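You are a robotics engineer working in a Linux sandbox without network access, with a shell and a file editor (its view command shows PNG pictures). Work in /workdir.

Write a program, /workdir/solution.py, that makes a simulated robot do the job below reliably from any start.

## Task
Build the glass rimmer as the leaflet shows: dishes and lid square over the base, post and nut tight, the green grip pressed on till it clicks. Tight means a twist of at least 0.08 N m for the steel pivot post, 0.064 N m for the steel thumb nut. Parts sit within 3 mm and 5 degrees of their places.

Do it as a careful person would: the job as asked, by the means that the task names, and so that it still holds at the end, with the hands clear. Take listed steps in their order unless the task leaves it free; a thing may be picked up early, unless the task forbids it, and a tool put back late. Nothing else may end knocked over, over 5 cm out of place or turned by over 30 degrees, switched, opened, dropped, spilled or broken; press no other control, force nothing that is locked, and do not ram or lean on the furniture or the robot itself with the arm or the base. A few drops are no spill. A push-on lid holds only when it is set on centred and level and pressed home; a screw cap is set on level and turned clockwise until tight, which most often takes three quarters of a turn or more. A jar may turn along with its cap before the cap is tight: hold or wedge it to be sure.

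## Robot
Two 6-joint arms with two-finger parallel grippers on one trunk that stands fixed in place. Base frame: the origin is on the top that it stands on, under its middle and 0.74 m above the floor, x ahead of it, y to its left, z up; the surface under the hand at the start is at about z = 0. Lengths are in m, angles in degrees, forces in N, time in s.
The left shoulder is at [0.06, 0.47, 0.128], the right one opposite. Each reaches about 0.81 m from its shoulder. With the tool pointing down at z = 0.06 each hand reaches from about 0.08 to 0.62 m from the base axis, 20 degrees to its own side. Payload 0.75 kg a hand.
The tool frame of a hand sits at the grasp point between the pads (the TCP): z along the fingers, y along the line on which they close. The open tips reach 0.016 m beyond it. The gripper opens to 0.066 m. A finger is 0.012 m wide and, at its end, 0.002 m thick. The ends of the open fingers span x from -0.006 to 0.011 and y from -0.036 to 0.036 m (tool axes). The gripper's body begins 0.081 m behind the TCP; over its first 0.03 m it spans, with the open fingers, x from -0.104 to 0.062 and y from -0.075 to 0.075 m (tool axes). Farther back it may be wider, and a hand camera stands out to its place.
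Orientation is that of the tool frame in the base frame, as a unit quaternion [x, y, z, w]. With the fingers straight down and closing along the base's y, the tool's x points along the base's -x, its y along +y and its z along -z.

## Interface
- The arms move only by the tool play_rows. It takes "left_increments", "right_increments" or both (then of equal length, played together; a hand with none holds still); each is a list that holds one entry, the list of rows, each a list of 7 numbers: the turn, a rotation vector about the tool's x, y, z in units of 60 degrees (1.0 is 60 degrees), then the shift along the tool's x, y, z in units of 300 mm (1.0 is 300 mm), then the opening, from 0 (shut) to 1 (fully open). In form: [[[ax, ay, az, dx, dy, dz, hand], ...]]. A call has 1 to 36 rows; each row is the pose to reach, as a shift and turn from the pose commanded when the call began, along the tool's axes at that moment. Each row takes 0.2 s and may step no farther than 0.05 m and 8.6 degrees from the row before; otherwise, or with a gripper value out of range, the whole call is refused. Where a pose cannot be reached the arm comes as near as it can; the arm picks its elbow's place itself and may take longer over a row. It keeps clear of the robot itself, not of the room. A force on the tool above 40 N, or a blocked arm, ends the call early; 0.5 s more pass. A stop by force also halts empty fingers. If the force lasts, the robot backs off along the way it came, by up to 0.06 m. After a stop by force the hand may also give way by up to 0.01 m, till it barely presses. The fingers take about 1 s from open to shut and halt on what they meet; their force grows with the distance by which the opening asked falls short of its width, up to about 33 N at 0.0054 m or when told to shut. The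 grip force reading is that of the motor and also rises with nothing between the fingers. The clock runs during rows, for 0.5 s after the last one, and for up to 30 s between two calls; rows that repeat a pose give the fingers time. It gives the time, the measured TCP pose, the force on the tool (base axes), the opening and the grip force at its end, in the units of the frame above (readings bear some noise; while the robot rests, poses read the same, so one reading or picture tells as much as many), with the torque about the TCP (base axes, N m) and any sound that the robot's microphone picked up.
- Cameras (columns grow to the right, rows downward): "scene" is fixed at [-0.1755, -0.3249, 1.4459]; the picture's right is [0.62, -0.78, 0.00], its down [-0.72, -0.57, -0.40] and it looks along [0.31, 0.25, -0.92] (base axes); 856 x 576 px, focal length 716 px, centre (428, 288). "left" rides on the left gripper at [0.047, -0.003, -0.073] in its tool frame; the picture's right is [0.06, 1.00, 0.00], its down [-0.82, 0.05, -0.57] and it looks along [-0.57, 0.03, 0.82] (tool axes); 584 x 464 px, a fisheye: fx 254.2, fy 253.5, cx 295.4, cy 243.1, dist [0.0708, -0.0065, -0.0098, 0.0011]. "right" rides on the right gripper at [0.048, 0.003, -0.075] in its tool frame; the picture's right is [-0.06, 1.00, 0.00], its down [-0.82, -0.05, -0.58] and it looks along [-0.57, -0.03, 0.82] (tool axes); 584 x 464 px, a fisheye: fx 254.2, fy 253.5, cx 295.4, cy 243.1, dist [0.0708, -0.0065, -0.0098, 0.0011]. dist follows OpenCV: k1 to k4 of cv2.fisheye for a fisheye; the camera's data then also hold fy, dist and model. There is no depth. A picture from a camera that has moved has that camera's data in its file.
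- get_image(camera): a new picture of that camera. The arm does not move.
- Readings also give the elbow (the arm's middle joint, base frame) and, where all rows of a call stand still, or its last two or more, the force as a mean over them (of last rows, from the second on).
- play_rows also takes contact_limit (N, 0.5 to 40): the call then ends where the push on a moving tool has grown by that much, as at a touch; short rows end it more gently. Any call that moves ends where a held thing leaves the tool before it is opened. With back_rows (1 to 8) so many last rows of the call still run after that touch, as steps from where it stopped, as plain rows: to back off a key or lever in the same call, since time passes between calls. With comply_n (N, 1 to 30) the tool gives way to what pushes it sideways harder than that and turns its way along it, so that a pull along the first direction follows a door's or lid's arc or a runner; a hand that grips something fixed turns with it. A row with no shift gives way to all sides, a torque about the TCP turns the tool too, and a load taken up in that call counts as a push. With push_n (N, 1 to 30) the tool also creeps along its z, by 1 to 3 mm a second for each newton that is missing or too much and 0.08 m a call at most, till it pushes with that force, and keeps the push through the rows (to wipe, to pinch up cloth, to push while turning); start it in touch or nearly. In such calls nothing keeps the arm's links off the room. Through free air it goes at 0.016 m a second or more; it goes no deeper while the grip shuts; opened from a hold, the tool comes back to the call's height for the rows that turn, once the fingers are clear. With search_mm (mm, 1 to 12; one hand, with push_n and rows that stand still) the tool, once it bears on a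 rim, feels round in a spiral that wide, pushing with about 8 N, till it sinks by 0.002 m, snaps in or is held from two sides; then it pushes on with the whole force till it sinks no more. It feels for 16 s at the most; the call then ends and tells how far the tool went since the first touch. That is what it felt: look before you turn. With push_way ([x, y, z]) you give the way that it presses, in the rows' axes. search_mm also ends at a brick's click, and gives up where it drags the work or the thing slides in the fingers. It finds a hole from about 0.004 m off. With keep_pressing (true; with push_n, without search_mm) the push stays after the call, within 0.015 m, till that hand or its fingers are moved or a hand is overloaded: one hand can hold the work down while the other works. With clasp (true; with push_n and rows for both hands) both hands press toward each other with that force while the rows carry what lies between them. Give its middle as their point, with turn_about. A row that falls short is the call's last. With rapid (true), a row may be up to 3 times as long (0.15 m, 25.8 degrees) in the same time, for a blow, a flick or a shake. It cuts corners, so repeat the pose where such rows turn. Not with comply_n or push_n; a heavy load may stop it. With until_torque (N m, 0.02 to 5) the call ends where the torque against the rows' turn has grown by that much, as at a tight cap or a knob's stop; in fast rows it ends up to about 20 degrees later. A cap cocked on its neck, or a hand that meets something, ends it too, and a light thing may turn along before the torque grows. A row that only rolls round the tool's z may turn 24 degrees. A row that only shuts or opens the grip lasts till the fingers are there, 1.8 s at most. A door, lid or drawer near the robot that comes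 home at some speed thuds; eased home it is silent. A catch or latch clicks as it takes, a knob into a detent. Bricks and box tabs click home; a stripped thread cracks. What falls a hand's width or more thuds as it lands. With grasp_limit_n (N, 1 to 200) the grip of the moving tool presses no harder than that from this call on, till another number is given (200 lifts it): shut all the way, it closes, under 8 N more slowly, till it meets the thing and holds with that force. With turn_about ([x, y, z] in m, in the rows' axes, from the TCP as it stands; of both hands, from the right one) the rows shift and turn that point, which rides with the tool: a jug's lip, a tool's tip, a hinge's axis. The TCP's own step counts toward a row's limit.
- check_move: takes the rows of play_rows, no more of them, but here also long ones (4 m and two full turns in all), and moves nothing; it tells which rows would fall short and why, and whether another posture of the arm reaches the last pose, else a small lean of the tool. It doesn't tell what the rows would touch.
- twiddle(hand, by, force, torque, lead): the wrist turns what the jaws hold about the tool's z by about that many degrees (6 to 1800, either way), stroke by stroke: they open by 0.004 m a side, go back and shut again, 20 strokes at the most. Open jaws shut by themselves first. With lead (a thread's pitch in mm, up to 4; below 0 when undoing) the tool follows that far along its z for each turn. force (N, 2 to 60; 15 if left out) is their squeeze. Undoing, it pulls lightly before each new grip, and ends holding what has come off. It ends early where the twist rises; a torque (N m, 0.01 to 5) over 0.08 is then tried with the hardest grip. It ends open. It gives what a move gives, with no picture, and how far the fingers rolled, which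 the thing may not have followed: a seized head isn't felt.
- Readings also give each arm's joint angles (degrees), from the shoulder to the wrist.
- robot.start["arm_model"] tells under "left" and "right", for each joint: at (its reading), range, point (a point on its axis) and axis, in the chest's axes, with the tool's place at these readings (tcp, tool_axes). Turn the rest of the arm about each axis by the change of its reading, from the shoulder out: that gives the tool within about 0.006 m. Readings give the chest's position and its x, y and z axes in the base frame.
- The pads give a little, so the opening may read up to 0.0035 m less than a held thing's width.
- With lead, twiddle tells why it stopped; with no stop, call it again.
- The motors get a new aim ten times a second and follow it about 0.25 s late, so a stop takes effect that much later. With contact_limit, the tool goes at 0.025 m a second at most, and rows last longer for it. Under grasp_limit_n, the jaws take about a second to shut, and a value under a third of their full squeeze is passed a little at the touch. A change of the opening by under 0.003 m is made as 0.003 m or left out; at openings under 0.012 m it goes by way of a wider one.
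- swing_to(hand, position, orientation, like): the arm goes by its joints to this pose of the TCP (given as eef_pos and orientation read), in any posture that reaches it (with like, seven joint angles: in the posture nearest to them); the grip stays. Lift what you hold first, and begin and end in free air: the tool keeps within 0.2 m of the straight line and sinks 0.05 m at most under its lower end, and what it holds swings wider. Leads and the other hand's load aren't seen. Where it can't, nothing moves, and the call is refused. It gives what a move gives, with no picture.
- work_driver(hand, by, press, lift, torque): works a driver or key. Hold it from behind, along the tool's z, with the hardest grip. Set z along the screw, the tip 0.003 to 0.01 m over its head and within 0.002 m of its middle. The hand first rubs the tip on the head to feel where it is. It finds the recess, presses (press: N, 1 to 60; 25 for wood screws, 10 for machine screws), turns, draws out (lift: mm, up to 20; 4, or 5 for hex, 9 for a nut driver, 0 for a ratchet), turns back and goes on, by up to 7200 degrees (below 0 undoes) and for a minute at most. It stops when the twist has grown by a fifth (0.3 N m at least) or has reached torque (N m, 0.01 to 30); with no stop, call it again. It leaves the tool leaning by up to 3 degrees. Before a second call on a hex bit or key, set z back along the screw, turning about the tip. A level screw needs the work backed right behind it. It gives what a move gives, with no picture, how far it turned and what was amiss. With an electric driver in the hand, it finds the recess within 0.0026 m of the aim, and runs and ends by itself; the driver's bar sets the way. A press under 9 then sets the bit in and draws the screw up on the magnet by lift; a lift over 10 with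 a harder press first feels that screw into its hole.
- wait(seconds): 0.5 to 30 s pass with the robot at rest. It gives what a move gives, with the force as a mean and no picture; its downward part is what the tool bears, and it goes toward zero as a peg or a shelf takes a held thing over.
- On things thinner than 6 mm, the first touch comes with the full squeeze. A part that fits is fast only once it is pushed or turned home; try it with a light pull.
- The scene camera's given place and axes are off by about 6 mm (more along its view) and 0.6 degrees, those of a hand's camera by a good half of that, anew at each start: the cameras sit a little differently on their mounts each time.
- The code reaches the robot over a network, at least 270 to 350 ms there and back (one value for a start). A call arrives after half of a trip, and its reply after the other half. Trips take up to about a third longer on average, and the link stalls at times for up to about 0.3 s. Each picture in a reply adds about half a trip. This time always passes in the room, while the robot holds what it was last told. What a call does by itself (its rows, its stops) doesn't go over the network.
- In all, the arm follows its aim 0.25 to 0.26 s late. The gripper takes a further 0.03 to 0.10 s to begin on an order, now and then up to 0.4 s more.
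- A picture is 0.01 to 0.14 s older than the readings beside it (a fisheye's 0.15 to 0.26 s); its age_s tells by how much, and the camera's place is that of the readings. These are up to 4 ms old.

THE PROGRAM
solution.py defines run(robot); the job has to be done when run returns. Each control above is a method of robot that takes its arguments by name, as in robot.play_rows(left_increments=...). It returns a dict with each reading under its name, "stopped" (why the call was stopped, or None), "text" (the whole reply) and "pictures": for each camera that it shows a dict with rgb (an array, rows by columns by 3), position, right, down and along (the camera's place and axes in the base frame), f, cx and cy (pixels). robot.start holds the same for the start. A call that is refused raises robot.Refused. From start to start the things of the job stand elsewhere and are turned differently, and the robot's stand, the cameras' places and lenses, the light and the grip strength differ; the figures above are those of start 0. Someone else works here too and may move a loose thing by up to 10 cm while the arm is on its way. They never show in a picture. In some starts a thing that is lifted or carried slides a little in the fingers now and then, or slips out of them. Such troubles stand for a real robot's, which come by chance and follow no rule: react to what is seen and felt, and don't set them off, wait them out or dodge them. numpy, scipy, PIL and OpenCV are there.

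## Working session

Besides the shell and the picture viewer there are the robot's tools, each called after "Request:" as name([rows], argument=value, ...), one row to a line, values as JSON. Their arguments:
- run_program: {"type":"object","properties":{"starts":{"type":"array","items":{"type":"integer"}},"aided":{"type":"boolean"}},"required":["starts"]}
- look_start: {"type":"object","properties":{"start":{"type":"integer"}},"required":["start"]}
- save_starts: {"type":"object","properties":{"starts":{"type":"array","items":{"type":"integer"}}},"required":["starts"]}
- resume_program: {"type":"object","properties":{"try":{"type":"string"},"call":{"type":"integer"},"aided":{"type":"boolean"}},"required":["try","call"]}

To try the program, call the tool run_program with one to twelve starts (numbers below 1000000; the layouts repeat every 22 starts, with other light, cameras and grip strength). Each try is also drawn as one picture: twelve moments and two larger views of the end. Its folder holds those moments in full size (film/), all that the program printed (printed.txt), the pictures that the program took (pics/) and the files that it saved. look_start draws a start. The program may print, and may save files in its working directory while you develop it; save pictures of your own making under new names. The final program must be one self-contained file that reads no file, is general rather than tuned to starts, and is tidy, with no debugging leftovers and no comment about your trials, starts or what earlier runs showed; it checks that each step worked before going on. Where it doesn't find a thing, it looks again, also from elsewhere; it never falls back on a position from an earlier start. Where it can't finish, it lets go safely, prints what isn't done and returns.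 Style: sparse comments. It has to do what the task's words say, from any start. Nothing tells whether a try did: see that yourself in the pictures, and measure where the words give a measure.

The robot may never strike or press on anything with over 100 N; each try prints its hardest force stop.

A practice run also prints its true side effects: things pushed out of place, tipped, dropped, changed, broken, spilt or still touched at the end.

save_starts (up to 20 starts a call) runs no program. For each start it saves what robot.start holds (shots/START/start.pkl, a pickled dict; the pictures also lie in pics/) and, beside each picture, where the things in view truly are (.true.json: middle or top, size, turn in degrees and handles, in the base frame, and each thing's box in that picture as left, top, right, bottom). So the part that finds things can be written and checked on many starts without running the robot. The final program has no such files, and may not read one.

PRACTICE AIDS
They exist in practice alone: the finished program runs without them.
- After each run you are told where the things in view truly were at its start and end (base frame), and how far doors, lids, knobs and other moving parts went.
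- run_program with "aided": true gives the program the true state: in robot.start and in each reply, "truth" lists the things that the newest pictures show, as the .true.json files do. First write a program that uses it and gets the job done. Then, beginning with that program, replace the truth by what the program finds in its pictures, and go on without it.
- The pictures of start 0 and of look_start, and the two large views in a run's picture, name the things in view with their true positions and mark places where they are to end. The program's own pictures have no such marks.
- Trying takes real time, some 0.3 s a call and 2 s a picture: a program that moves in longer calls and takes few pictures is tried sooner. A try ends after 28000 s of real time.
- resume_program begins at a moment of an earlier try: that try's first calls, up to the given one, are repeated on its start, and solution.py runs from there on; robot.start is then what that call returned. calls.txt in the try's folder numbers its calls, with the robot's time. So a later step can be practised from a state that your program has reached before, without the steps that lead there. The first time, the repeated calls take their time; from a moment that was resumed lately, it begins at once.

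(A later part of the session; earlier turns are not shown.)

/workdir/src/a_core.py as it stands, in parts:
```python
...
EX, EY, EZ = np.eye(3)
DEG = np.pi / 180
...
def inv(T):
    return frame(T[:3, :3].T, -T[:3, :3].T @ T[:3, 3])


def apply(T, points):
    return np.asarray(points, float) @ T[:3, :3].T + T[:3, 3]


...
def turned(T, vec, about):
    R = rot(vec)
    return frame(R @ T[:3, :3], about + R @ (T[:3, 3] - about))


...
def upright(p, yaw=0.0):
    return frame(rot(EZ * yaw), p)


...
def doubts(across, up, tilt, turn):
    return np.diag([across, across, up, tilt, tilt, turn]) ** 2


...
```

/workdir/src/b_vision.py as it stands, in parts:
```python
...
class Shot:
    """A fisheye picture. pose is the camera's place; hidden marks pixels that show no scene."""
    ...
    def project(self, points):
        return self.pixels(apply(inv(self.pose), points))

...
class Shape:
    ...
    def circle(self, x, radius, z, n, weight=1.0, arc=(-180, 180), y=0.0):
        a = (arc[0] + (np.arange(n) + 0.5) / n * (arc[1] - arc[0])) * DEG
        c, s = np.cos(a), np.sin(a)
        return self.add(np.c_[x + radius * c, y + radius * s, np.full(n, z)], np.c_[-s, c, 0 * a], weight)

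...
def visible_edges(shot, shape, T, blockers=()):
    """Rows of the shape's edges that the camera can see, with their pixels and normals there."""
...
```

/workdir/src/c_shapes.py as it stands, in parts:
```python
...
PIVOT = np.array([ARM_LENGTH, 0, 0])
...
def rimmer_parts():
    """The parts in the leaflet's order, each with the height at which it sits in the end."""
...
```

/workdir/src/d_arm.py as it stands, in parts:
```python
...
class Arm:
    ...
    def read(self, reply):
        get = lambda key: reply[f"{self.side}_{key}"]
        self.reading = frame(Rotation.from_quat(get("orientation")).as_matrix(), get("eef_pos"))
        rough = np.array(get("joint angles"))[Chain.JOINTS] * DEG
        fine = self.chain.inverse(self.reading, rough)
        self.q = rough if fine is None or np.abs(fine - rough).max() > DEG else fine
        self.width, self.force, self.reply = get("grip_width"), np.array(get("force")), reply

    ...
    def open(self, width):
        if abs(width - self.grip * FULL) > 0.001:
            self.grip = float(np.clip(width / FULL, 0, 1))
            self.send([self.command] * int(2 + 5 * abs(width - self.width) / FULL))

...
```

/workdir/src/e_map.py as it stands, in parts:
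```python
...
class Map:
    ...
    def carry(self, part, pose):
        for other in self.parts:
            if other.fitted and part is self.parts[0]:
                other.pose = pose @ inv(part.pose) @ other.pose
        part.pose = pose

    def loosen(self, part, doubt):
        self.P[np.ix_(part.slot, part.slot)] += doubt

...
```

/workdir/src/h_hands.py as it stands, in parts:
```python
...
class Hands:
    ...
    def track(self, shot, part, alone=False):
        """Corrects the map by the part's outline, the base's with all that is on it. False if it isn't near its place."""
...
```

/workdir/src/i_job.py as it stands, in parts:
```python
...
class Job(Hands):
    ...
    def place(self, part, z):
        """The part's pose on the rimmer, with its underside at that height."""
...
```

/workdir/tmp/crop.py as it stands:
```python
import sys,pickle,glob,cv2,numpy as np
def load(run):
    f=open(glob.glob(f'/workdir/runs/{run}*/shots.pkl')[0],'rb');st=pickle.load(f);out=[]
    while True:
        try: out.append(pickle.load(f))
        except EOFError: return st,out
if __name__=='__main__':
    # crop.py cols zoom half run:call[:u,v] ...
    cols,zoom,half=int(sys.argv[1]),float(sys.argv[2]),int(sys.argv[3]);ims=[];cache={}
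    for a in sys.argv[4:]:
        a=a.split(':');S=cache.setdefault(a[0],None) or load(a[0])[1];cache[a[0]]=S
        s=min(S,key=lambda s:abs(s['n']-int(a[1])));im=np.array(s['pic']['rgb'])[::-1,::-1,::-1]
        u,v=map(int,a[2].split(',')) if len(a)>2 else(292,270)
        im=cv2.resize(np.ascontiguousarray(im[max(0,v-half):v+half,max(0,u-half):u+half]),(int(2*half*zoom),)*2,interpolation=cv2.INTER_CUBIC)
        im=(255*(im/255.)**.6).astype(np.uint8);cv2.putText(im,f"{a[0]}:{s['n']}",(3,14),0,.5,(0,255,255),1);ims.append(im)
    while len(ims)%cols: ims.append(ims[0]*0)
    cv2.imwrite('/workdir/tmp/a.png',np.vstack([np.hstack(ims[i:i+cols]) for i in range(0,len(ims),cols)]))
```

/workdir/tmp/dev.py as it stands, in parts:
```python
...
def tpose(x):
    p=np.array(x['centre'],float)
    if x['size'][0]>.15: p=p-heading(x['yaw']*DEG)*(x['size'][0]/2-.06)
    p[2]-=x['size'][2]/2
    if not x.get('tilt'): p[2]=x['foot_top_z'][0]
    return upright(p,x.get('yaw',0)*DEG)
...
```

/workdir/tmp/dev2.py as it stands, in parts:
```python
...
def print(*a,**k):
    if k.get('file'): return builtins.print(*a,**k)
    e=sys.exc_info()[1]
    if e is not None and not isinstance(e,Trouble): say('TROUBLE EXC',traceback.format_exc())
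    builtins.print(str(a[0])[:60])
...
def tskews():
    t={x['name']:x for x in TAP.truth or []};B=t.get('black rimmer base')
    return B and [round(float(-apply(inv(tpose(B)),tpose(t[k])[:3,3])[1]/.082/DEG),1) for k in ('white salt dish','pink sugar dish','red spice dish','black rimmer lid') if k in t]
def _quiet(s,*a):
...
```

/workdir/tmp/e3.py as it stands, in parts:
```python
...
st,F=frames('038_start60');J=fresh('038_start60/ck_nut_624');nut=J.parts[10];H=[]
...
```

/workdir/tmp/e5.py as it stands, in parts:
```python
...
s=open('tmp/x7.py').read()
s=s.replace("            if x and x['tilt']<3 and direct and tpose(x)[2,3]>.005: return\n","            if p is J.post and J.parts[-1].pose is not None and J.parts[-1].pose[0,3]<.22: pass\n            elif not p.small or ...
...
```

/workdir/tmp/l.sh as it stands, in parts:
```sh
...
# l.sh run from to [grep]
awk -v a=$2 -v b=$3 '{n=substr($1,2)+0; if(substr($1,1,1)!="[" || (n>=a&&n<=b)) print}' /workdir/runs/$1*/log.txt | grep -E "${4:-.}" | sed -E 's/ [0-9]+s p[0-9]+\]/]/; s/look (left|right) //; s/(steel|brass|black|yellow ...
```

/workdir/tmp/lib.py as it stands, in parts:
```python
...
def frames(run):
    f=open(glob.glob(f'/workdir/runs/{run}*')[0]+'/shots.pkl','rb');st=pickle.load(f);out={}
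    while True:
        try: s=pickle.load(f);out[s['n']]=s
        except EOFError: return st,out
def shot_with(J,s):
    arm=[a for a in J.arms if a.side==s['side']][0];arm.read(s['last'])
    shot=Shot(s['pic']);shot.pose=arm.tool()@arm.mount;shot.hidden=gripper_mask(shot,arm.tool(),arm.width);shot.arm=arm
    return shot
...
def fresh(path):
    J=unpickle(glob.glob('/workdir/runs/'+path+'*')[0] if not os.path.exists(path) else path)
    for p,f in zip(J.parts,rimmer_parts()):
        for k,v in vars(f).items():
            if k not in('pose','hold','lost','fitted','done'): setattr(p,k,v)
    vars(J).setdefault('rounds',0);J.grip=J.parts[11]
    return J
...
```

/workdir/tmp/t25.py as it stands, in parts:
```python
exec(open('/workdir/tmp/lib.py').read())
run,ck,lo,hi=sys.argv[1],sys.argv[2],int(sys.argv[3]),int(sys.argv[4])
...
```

```bash
cd /workdir
cat > tmp/s1.py <<'E'
exec(open('/workdir/tmp/lib.py').read())
import re
out=[]
for d in sorted(glob.glob('runs/04[07]_*')+glob.glob('runs/03[58]_*')):
    L=[l for l in open(d+'/log.txt') if 'SKEWS' in l] if os.path.exists(d+'/log.txt') else []
    if not L: continue
    run=d[5:]
    try: st,F=frames(run+'/../'+run)
    except Exception as e: print(d,'noframes',e);continue
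    for l in L:
        n=int(l[1:].split()[0]);s=F[n]
        J=fresh(sorted(glob.glob(d+'/ck_grip_*'))[-1])
        t={x['name']:x for x in s['truth']}
        meas=eval(l.split('SKEWS')[1].split('true')[0].replace('np.float64',''))
        B=tpose(t['black rimmer base']);B[2,3]=0
        J.map.carry(J.base,B)
        for p,a in zip([p for p in J.parts if p.eyed][1:],meas):
            p.pose=turned(J.place(p,p.seat),EZ*a*DEG,apply(J.base.pose,PIVOT))
        shot=shot_with(J,s);J.map.loosen(J.base,doubts(.005,.001,.002,.05))
        ok=J.track(shot,J.base,alone=True)
        rel={k:apply(inv(B),tpose(t[k])[:3,3])[:2] for k in ('white salt dish','pink sugar dish','red spice dish','black rimmer lid')}
        out.append(dict(run=run,n=n,pic=s['pic'],cam=inv(J.base.pose)@shot.pose,hidden=shot.hidden,meas=meas,true=np.array(list(rel.values())),truth=s['truth'],side=s['side']))
        print(run,n,s['side'],ok,meas,np.round(out[-1]['true'][:,1]/-.082/DEG,1),np.round(out[-1]['cam'][:3,3]*1e3),flush=True)
pickle.dump(out,open('tmp/sides.pkl','wb'))
E
python tmp/s1.py 2>&1 | tail -70; python - <<'E'
import pickle
S=pickle.load(open('/workdir/tmp/sides.pkl','rb'))
for x in S[-1]['truth']: print(x)
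E
```

```text
035_start14 832 right True [0.0, -0.2, -0.6, -0.2] [ 0.4 -0.5 -0.5 -0.5] [-177.    4.  129.]
035_start18 868 right True [0.2, 0.6, 0.2, 0.0] [0.4 1.1 0.3 1. ] [-175.   24.  125.]
035_start21 799 right True [-0.4, 0.0, -0.2, -0.2] [ 0.1  0.1 -0.3 -0.6] [-178.   -4.  128.]
038_start44 1031 right True [-0.4, -0.8, -0.8, -1.6] [ 0.3 -0.7 -0.7 -1.4] [-181.    9.  131.]
038_start44 1046 right True [-0.4, -0.8, -0.8, -1.4] [ 0.3 -0.7 -0.7 -1.4] [-180.    5.  132.]
038_start44 1061 right True [-0.4, -1.0, 0.0, -0.4] [ 0.3 -0.7  0.3 -0.7] [-181.    4.  130.]
038_start47 978 right True [-0.0, -1.8, -0.6, -0.8] [ 1.1 -1.4  0.2  1.1] [-182.   -5.  126.]
038_start47 994 right True [-0.6, -1.6, -0.4, 0.4] [ 1.1 -0.7  0.2  1.1] [-182.   -6.  132.]
038_start47 1010 right True [0.4, 0.4, 1.6, 1.8] [1.1 0.9 2.  2.6] [-183.   -4.  130.]
038_start47 1027 right True [0.2, 0.6, 0.4, 1.4] [1.1 0.9 1.1 1.8] [-180.    0.  131.]
038_start47 1042 right True [0.6, 0.8, 0.4, 1.6] [1.1 0.9 0.9 1.1] [-180.   -0.  135.]
038_start47 1059 right True [1.2, 1.2, -0.4, -1.0] [ 1.1  0.9 -0.9 -0. ] [-181.    2.  134.]
038_start47 1079 right True [0.8, 0.6, -1.2, -0.2] [ 0.4  0.2 -0.9 -0.9] [-180.    2.  133.]
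038_start47 1095 right True [0.4, 0.4, -0.4, 0.6] [ 0.4  0.2 -0.2 -0. ] [-182.    1.  131.]
038_start48 997 right True [-1.2, -0.4, -0.6, -0.8] [0.  0.7 0.7 0.9] [-172.   28.  126.]
038_start48 1012 right True [0.4, 1.2, 0.8, 0.8] [0.3 1.7 1.  0.9] [-176.   30.  123.]
038_start48 1028 right True [-0.4, -0.2, -0.4, -0.6] [0.3 0.7 0.  0. ] [-172.   32.  126.]
038_start53 890 right True [0.4, 0.0, 1.2, -0.2] [ 0.9 -0.6  0.8 -0.4] [-176.   -0.  124.]
038_start53 904 right True [0.8, -0.2, 1.2, -0.2] [ 0.9 -0.6  0.8 -0.4] [-174.    2.  126.]
038_start53 921 right True [1.4, 0.0, 0.4, -1.2] [ 0.9 -0.6  0.3 -1.5] [-173.    2.  125.]
038_start53 939 right True [-0.8, -1.2, -0.8, -2.2] [-0.6 -1.4 -1.2 -2.4] [-173.    1.  125.]
038_start53 955 right True [0.0, -1.2, -1.0, -2.2] [-0.6 -1.4 -1.2 -2.4] [-174.   -2.  125.]
038_start53 970 right True [-0.2, 0.4, 0.6, -0.4] [-0.6  0.3  0.3 -0.6] [-175.   -6.  124.]
040_start103 1070 right True [0.4, -0.2, 0.0, -0.8] [0.8 0.1 0.8 0.2] [-173.   30.  120.]
040_start104 1051 right True [0.2, 0.0, -0.2, -3.2] [ 0.7  0.7  0.  -2.7] [-184.   21.  122.]
040_start104 1065 right True [1.2, 0.8, 0.6, -1.8] [ 0.7  0.7  0.  -1.8] [-180.   40.  128.]
040_start104 1082 right True [0.0, 0.0, -0.4, -2.4] [ 0.7  0.   0.  -1.8] [-177.   41.  131.]
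040_start104 1096 right True [0.4, 0.0, 0.6, 0.2] [0.7 0.  0.9 0. ] [-180.   37.  129.]
040_start105 1043 right True [0.2, -0.4, -0.6, -2.4] [ 0.4 -0.3 -0.5 -2.5] [-174.    9.  127.]
040_start105 1059 right True [-0.4, -0.4, -0.6, -1.0] [ 0.4 -0.3 -0.5 -0.7] [-175.    4.  128.]
040_start89 849 right True [-0.6, -0.4, -0.8, -0.8] [-0.2 -0.  -0.4 -0.2] [-176.    5.  125.]
040_start90 847 right True [-0.2, -0.6, -0.8, -0.8] [-0.8 -0.1 -0.8 -0.8] [-178.   40.  131.]
040_start93 842 right True [-1.2, -1.2, -0.2, -2.0] [-0.4 -1.2  0.4 -1.6] [-175.    4.  119.]
040_start93 856 right True [-0.8, -1.0, 0.0, -1.8] [-0.4 -1.2  0.4 -1.6] [-175.    3.  120.]
040_start93 870 right True [-0.6, -0.8, 0.4, -0.6] [-0.4 -1.2  0.4 -0.6] [-176.    2.  121.]
040_start95 1054 right True [0.4, 0.0, -0.6, -1.2] [ 0.6  0.6 -0.3 -0.5] [-173.    5.  120.]
040_start95 1069 right True [0.2, -0.2, -0.8, -1.4] [ 0.6  0.6 -0.3 -0.5] [-174.   -2.  123.]
040_start95 1084 right True [0.4, 0.0, 0.4, -0.6] [0.6 0.6 0.6 0.4] [-171.   -1.  124.]
040_start96 958 right True [-0.2, -0.2, -0.2, -0.2] [0.4 0.4 0.4 0.4] [-175.    6.  131.]
040_start99 985 right True [-0.4, -1.0, 1.0, -1.2] [ 0.6 -0.5  1.1 -1.4] [-174.    8.  127.]
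040_start99 999 right True [-0.4, -1.0, 1.0, -2.0] [ 0.6 -0.5  1.1 -1.4] [-173.    8.  125.]
040_start99 1014 right True [-0.2, -1.0, 1.2, -0.2] [ 0.6 -0.5  1.1  0.2] [-174.    4.  124.]
040_start99 1031 right True [-0.4, -0.8, 0.6, -0.4] [ 0.6 -0.5  1.1 -0. ] [-172.    6.  125.]
047_start114 1133 right True [1.5, 1.5, 2.4, 3.0] [2.1 1.8 2.8 2.7] [-175.  -10.  121.]
047_start114 1152 right True [0.5, 0.2, 1.3, 1.7] [0.9 0.1 1.9 1.8] [-173.   -1.  126.]
047_start114 1169 right True [0.5, 0.4, -0.3, 0.3] [0.9 0.1 0.1 0. ] [-174.    2.  128.]
047_start117 954 right True [0.5, -0.0, -0.4, -0.5] [-0.  -0.2 -0.4 -0.4] [-179.    4.  125.]
047_start119 993 right True [0.5, 0.8, 0.6, 0.7] [0.3 1.  1.  0.3] [-174.   28.  122.]
047_start122 1109 right True [-0.8, -2.3, 0.5, -2.0] [ 0.1 -1.9  0.1 -1.7] [-177.   10.  131.]
047_start122 1126 right True [-0.6, -1.3, 1.7, -0.8] [ 0.1 -1.1  0.9 -1.1] [-177.    2.  132.]
047_start122 1142 right True [0.7, 0.4, 3.0, 0.6] [0.1 0.7 2.7 0.9] [-177.    1.  131.]
047_start122 1159 right True [0.7, 0.4, 1.8, -0.7] [ 0.1  0.7  1.5 -0.2] [-174.    3.  129.]
047_start122 1173 right True [0.9, 0.6, 0.4, -2.1] [ 0.1  0.7 -0.2 -2.2] [-174.    2.  129.]
047_start122 1189 right True [0.1, 0.6, 0.0, -0.0] [0.1 0.7 0.4 0.4] [-176.    1.  132.]
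047_start123 1146 right True [-0.1, -0.3, -0.3, -1.0] [ 0.5  0.5  0.5 -0.5] [-179.    1.  125.]
047_start126 975 right True [-1.5, -1.7, -0.0, -0.9] [-0.6 -1.4  0.9 -0.5] [-180.    2.  123.]
047_start126 991 right True [-1.1, -1.9, 0.1, -1.4] [-0.6 -1.4  0.9 -0.5] [-173.   28.  127.]
047_start126 1005 right True [-0.9, -0.2, 1.3, 0.1] [-0.6  1.   2.6  1.3] [-174.   27.  124.]
047_start126 1020 right True [-0.9, 0.2, -0.2, -1.5] [-0.6  1.   0.3 -0.6] [-176.   -0.  127.]
047_start126 1035 right True [-1.1, 0.0, -0.0, -0.6] [-0.6  1.   1.   0.1] [-176.   -3.  131.]
047_start126 1051 right True [1.3, 2.2, 2.3, 1.5] [1.3 2.9 2.6 2. ] [-173.   27.  125.]
047_start126 1068 right True [-0.4, 0.6, 0.5, -0.0] [0.4 1.1 1.  1. ] [-176.    2.  129.]
047_start129 1074 right True [-1.2, -1.0, -1.1, -1.4] [-1.4 -0.7 -0.8 -0.7] [-177.   34.  127.]
047_start129 1090 right True [-0.2, -0.2, 0.0, 0.3] [-0.5  0.2  0.1 -0.5] [-174.   32.  128.]
047_start130 1400 right True [-1.4, -1.4, -1.8, -4.3] [-0.9 -1.8 -1.8 -4.4] [-176.   18.  124.]
047_start130 1415 right True [-1.8, -1.7, -2.2, -4.0] [-0.9 -1.8 -1.8 -2.7] [-176.   11.  131.]
047_start130 1430 right True [0.6, 0.5, 0.1, -0.0] [ 1.   0.1  0.1 -0.2] [-175.    7.  124.]
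{'name': 'black rimmer base', 'centre': [0.238, -0.001, 0.013], 'size': [0.159, 0.12, 0.026], 'yaw': 175.0, 'tilt': 0, 'foot_top_z': [0.0, 0.026]}
{'name': 'yellow sponge ring', 'centre': [0.256, -0.004, 0.017], 'size': [0.104, 0.104, 0.017], 'yaw': -67.0, 'tilt': 0, 'foot_top_z': [0.008, 0.025]}
{'name': 'white salt dish', 'centre': [0.24, 0.0, 0.037], 'size': [0.156, 0.12, 0.022], 'yaw': 176.0, 'tilt': 0, 'foot_top_z': [0.026, 0.048]}
{'name': 'brass spacer', 'centre': [0.175, 0.005, 0.042], 'size': [0.026, 0.026, 0.012], 'yaw': 33.0, 'tilt': 0, 'foot_top_z': [0.036, 0.048]}
{'name': 'pink sugar dish', 'centre': [0.239, -0.001, 0.059], 'size': [0.156, 0.12, 0.022], 'yaw': 175.0, 'tilt': 0, 'foot_top_z': [0.048, 0.07]}
{'name': 'brass spacer', 'centre': [0.175, 0.004, 0.086], 'size': [0.026, 0.026, 0.012], 'yaw': 114.0, 'tilt': 0, 'foot_top_z': [0.08, 0.092]}
{'name': 'red spice dish', 'centre': [0.239, -0.001, 0.081], 'size': [0.156, 0.12, 0.022], 'yaw': 175.0, 'tilt': 0, 'foot_top_z': [0.07, 0.092]}
{'name': 'brass spacer', 'centre': [0.176, 0.004, 0.064], 'size': [0.026, 0.026, 0.012], 'yaw': 66.0, 'tilt': 0, 'foot_top_z': [0.058, 0.07]}
{'name': 'black rimmer lid', 'centre': [0.239, -0.001, 0.105], 'size': [0.156, 0.12, 0.026], 'yaw': 174.0, 'tilt': 0, 'foot_top_z': [0.092, 0.118]}
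{'name': 'steel pivot post', 'centre': [0.175, 0.005, 0.061], 'size': [0.024, 0.024, 0.107], 'yaw': 142.0, 'tilt': 0, 'foot_top_z': [0.008, 0.115]}
{'name': 'steel thumb nut', 'centre': [0.175, 0.005, 0.109], 'size': [0.03, 0.03, 0.017], 'yaw': -89.0, 'tilt': 0, 'foot_top_z': [0.101, 0.118]}
{'name': 'green lid grip', 'centre': [0.257, -0.003, 0.118], 'size': [0.028, 0.028, 0.02], 'yaw': 41.0, 'tilt': 0, 'foot_top_z': [0.108, 0.129]}
{'name': 'left rimmer board', 'centre': [0.35, 0.328, 0.005], 'size': [0.3, 0.31, 0.009], 'yaw': -90.0, 'tilt': 0, 'foot_top_z': [0.0, 0.009]}
{'name': 'rimmer leaflet', 'centre': [0.616, 0.383, 0.133], 'size': [0.42, 0.193, 0.265], 'yaw': -90.0, 'tilt': 0, 'foot_top_z': [0.0, 0.265]}
{'name': 'right rimmer board', 'centre': [0.353, -0.354, 0.011], 'size': [0.3, 0.31, 0.021], 'yaw': -89.0, 'tilt': 0, 'foot_top_z': [0.0, 0.021]}
```

```bash
cd /workdir && cat > tmp/s2.py <<'E'
exec(open('/workdir/tmp/lib.py').read())
S=pickle.load(open('tmp/sides.pkl','rb'))
ims=[]
for i in (6,14,40,56):
    im=np.asarray(S[i]['pic']['rgb'])[::-1,::-1,::-1]
    ims.append(cv2.resize((255*(im/255.)**.7).astype(np.uint8),None,fx=1.5,fy=1.5,interpolation=cv2.INTER_CUBIC))
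cv2.imwrite('tmp/a.png',np.vstack([np.hstack(ims[:2]),np.hstack(ims[2:])]))
E
python tmp/s2.py
```

```text
(no output)
```

View /workdir/tmp/a.png

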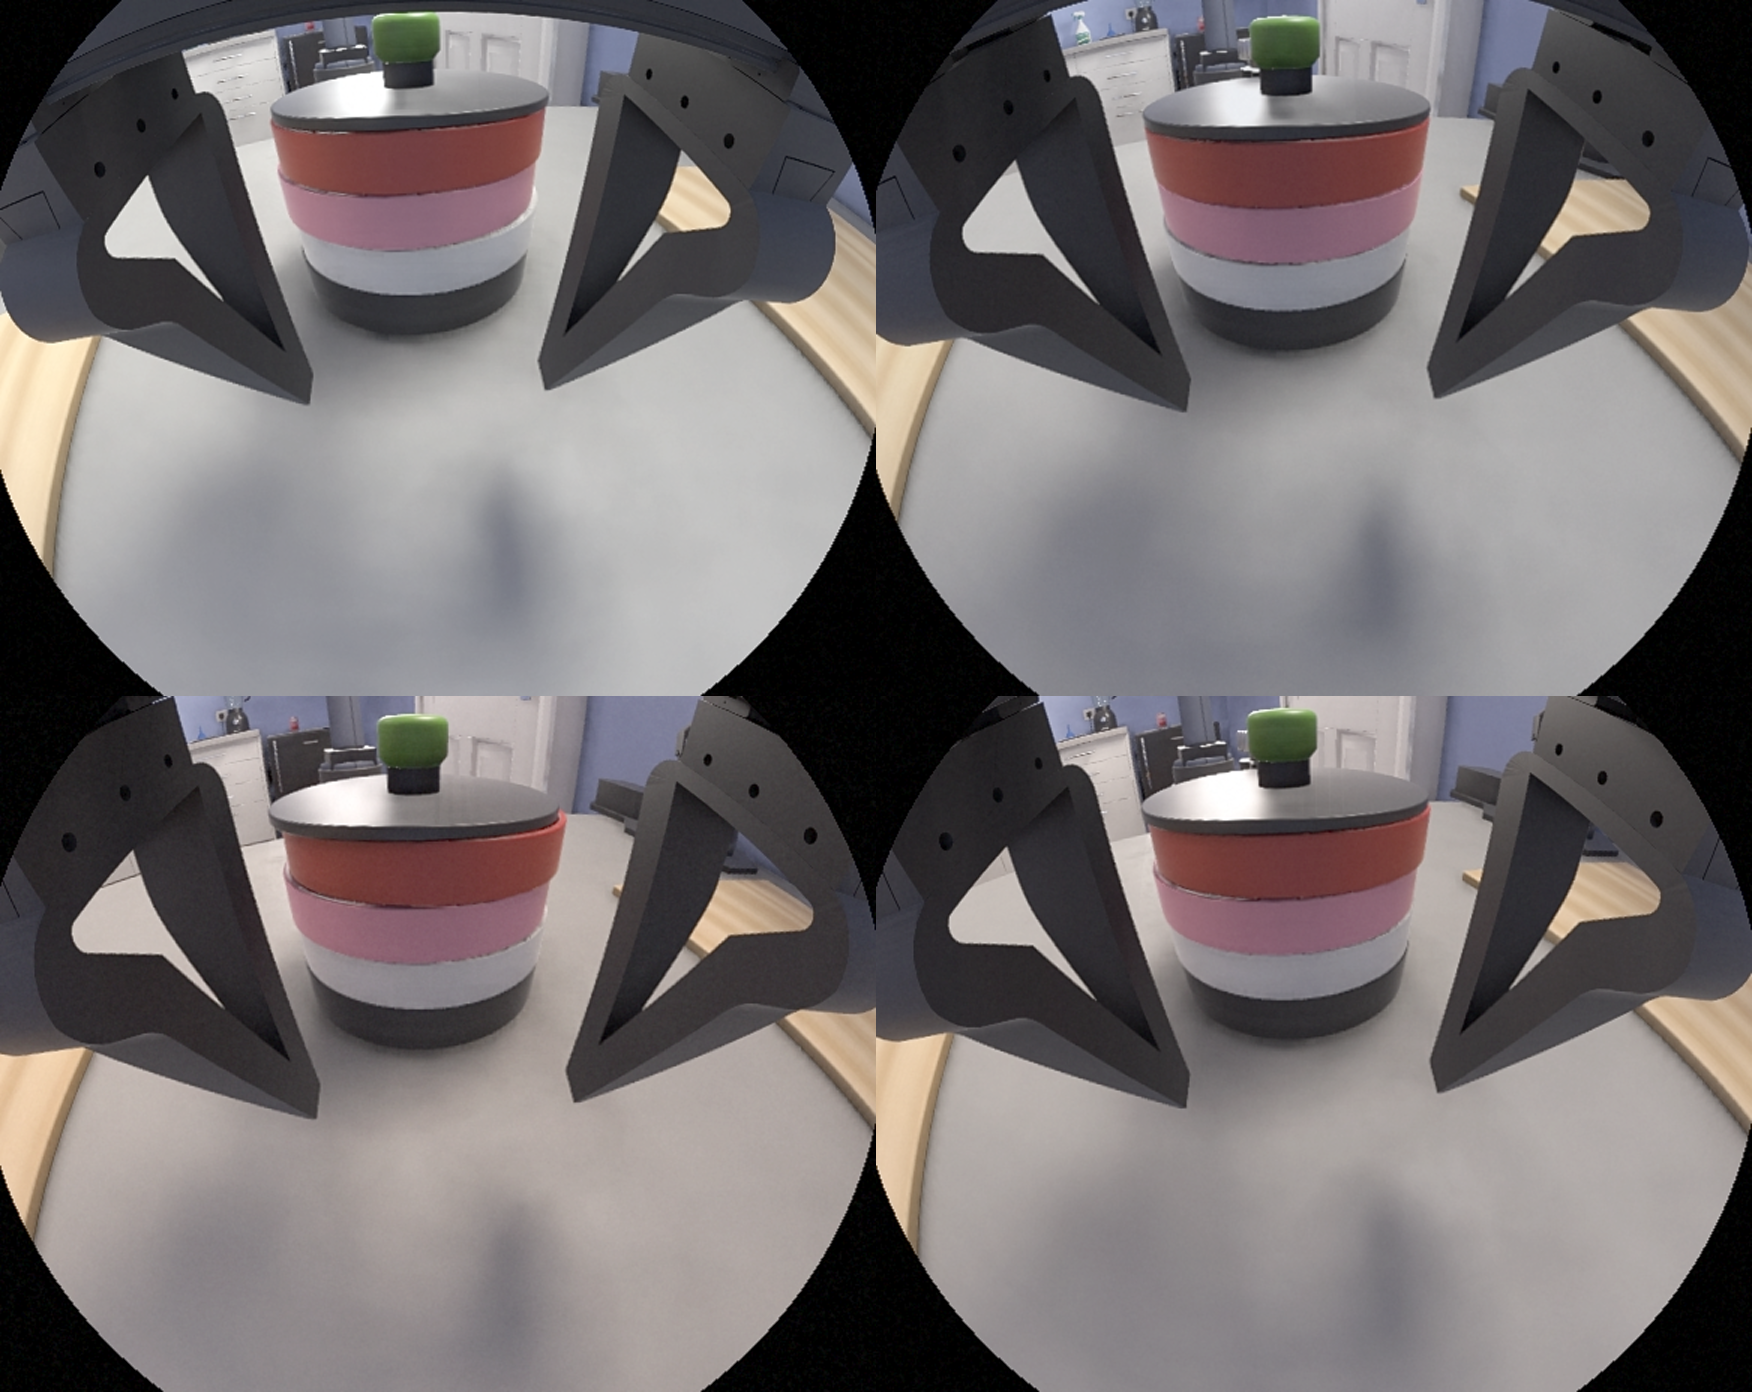

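```bash
cd /workdir && grep -n "def search" -A32 src/f_find.py src/b_vision.py | head -60; grep -n "GOOD\b.*=" src/*.py | head -3
cat > tmp/s3.py <<'E'
exec(open('/workdir/tmp/lib.py').read())
S=pickle.load(open('tmp/sides.pkl','rb'))
def getshot(s):
    shot=Shot(s['pic']);shot.pose=s['cam'].copy();shot.hidden=s['hidden'];return shot
P=[p for p in rimmer_parts() if p.eyed]
def poses(sk): return [turned(upright((0,0,p.seat)),EZ*a*DEG,PIVOT) for p,a in zip(P,[0]+list(sk))]
if __name__=='__main__':
    ims=[]
    for i in (14,40):
        s=S[i];shot=getshot(s);T=poses(s['meas'])
        im=cv2.resize((255*(shot.rgb[...,::-1]/255.)**.7).astype(np.uint8),None,fx=6,fy=6,interpolation=cv2.INTER_CUBIC)
        for j,(p,U) in enumerate(zip(P,T)):
            keep,rows,uv,n=visible_edges(shot,p.shape,U,[(q.shape,V) for q,V in zip(P,T) if q is not p])
            for x in uv[keep]: cv2.circle(im,tuple(np.rint(((x+.5)*6-.5)*8).astype(int).tolist()),14,[(0,255,0),(255,0,255),(255,255,0)][j%3],-1,cv2.LINE_AA,3)
        u,v=np.rint(shot.project(np.array([0,0,.055]))*6).astype(int)
        ims.append(im[v-560:v+560,u-620:u+620][::-1,::-1])
    cv2.imwrite('tmp/a.png',cv2.resize(np.hstack(ims),None,fx=.8,fy=.8,interpolation=cv2.INTER_AREA))
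E
python tmp/s3.py
```

```text
src/f_find.py:8:def search(shot, shape, T, doubt, blockers=(), starts=2):
src/f_find.py-9-    """Tries the shape all over the range of doubt round T and refines the best guesses."""
src/f_find.py-10-    spread, axes = np.linalg.eigh(doubt[:3, :3])
src/f_find.py-11-    pixel = norm(T[:3, 3] - shot.pose[:3, 3]) / shot.focal[0]
src/f_find.py-12-    reach = np.clip(3 * np.sqrt(spread), 1e-5, 0.03)
src/f_find.py-13-    step = max(2.5 * pixel, (reach.prod() / 250) ** (1 / 3))
src/f_find.py-14-    moves = lattice(*[(r, step) if r > step / 2 else (0, 1) for r in reach]) @ axes.T
src/f_find.py-15-    support = sweep(shot, shape, T, np.pad(moves, ((0, 0), (0, 3))), float(np.clip(round(0.7 * step / pixel), 2, 5)), blockers)
src/f_find.py-16-    fits = []
src/f_find.py-17-    for _ in range(starts):
src/f_find.py-18-        i = support.argmax()
src/f_find.py-19-        if support[i] >= 0:
src/f_find.py-20-            fits.append(refine(shot, shape, shifted(T, moves[i]), doubt, T, blockers, 2, (2.5, 1.4, 0.8)))
src/f_find.py-21-            support[np.linalg.norm(moves - moves[i], axis=1) < max(1.5 * step, 6 * pixel)] = -1
src/f_find.py-22-    fit = max(fits, key=lambda f: f.worth)
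src/f_find.py-23-    if shape.lug and doubt[5, 5] > (2 * DEG) ** 2:
src/f_find.py-24-        spins = lattice((min(np.pi, 3 * doubt[5, 5] ** 0.5), 2 * DEG)) * fit.pose[:3, 2]
src/f_find.py-25-        best = spins[sweep(shot, shape.lug, fit.pose, np.c_[0 * spins, spins], 2, blockers).argmax()]
src/f_find.py-26-        fits = fit, refine(shot, shape, nudged(fit.pose, np.r_[0, 0, 0, best]), doubt, T, blockers, 2, (2.5, 1.4, 0.8))
src/f_find.py-27-        fit = max(fits, key=lambda f: f.worth)
src/f_find.py-28-    fit = refine(shot, shape, fit.pose, doubt, T, blockers, 1.2)
src/f_find.py-29-    return refine(shot, shape, fit.pose, doubt, T, blockers)
src/f_find.py-30-
src/f_find.py-31-
src/f_find.py-32-def likeliest(shot, shape, poses, blockers):
src/f_find.py-33-    def support(T):
src/f_find.py-34-        keep, rows, uv, normal = visible_edges(shot, shape, T, blockers)
src/f_find.py-35-        return keep.any() and edge_support(shot, uv[keep], normal[keep], 2) @ rows[keep, 6] / (rows[keep, 6].sum() + 10)
src/f_find.py-36-    return max(poses, key=support)
src/f_find.py-37-
src/f_find.py-38-
src/f_find.py-39-def has_colour(shot, part, T):
src/f_find.py-40-    uv = shot.project(apply(T, part.core))
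src/f_find.py:5:GOOD, FAIR, FAINT = 0.47, 0.42, 0.27
src/f_find.py:64:        return fit.score > GOOD and lug_support(shot, part.shape, fit.pose) > (0.37 if part.kind == "lid" else 0.3)
src/f_find.py:65:    return fit.score > GOOD and closure(shot, part.shape, fit.pose, blockers) > (0.17 if part.kind == "post" else 0.24 * part.small)
```

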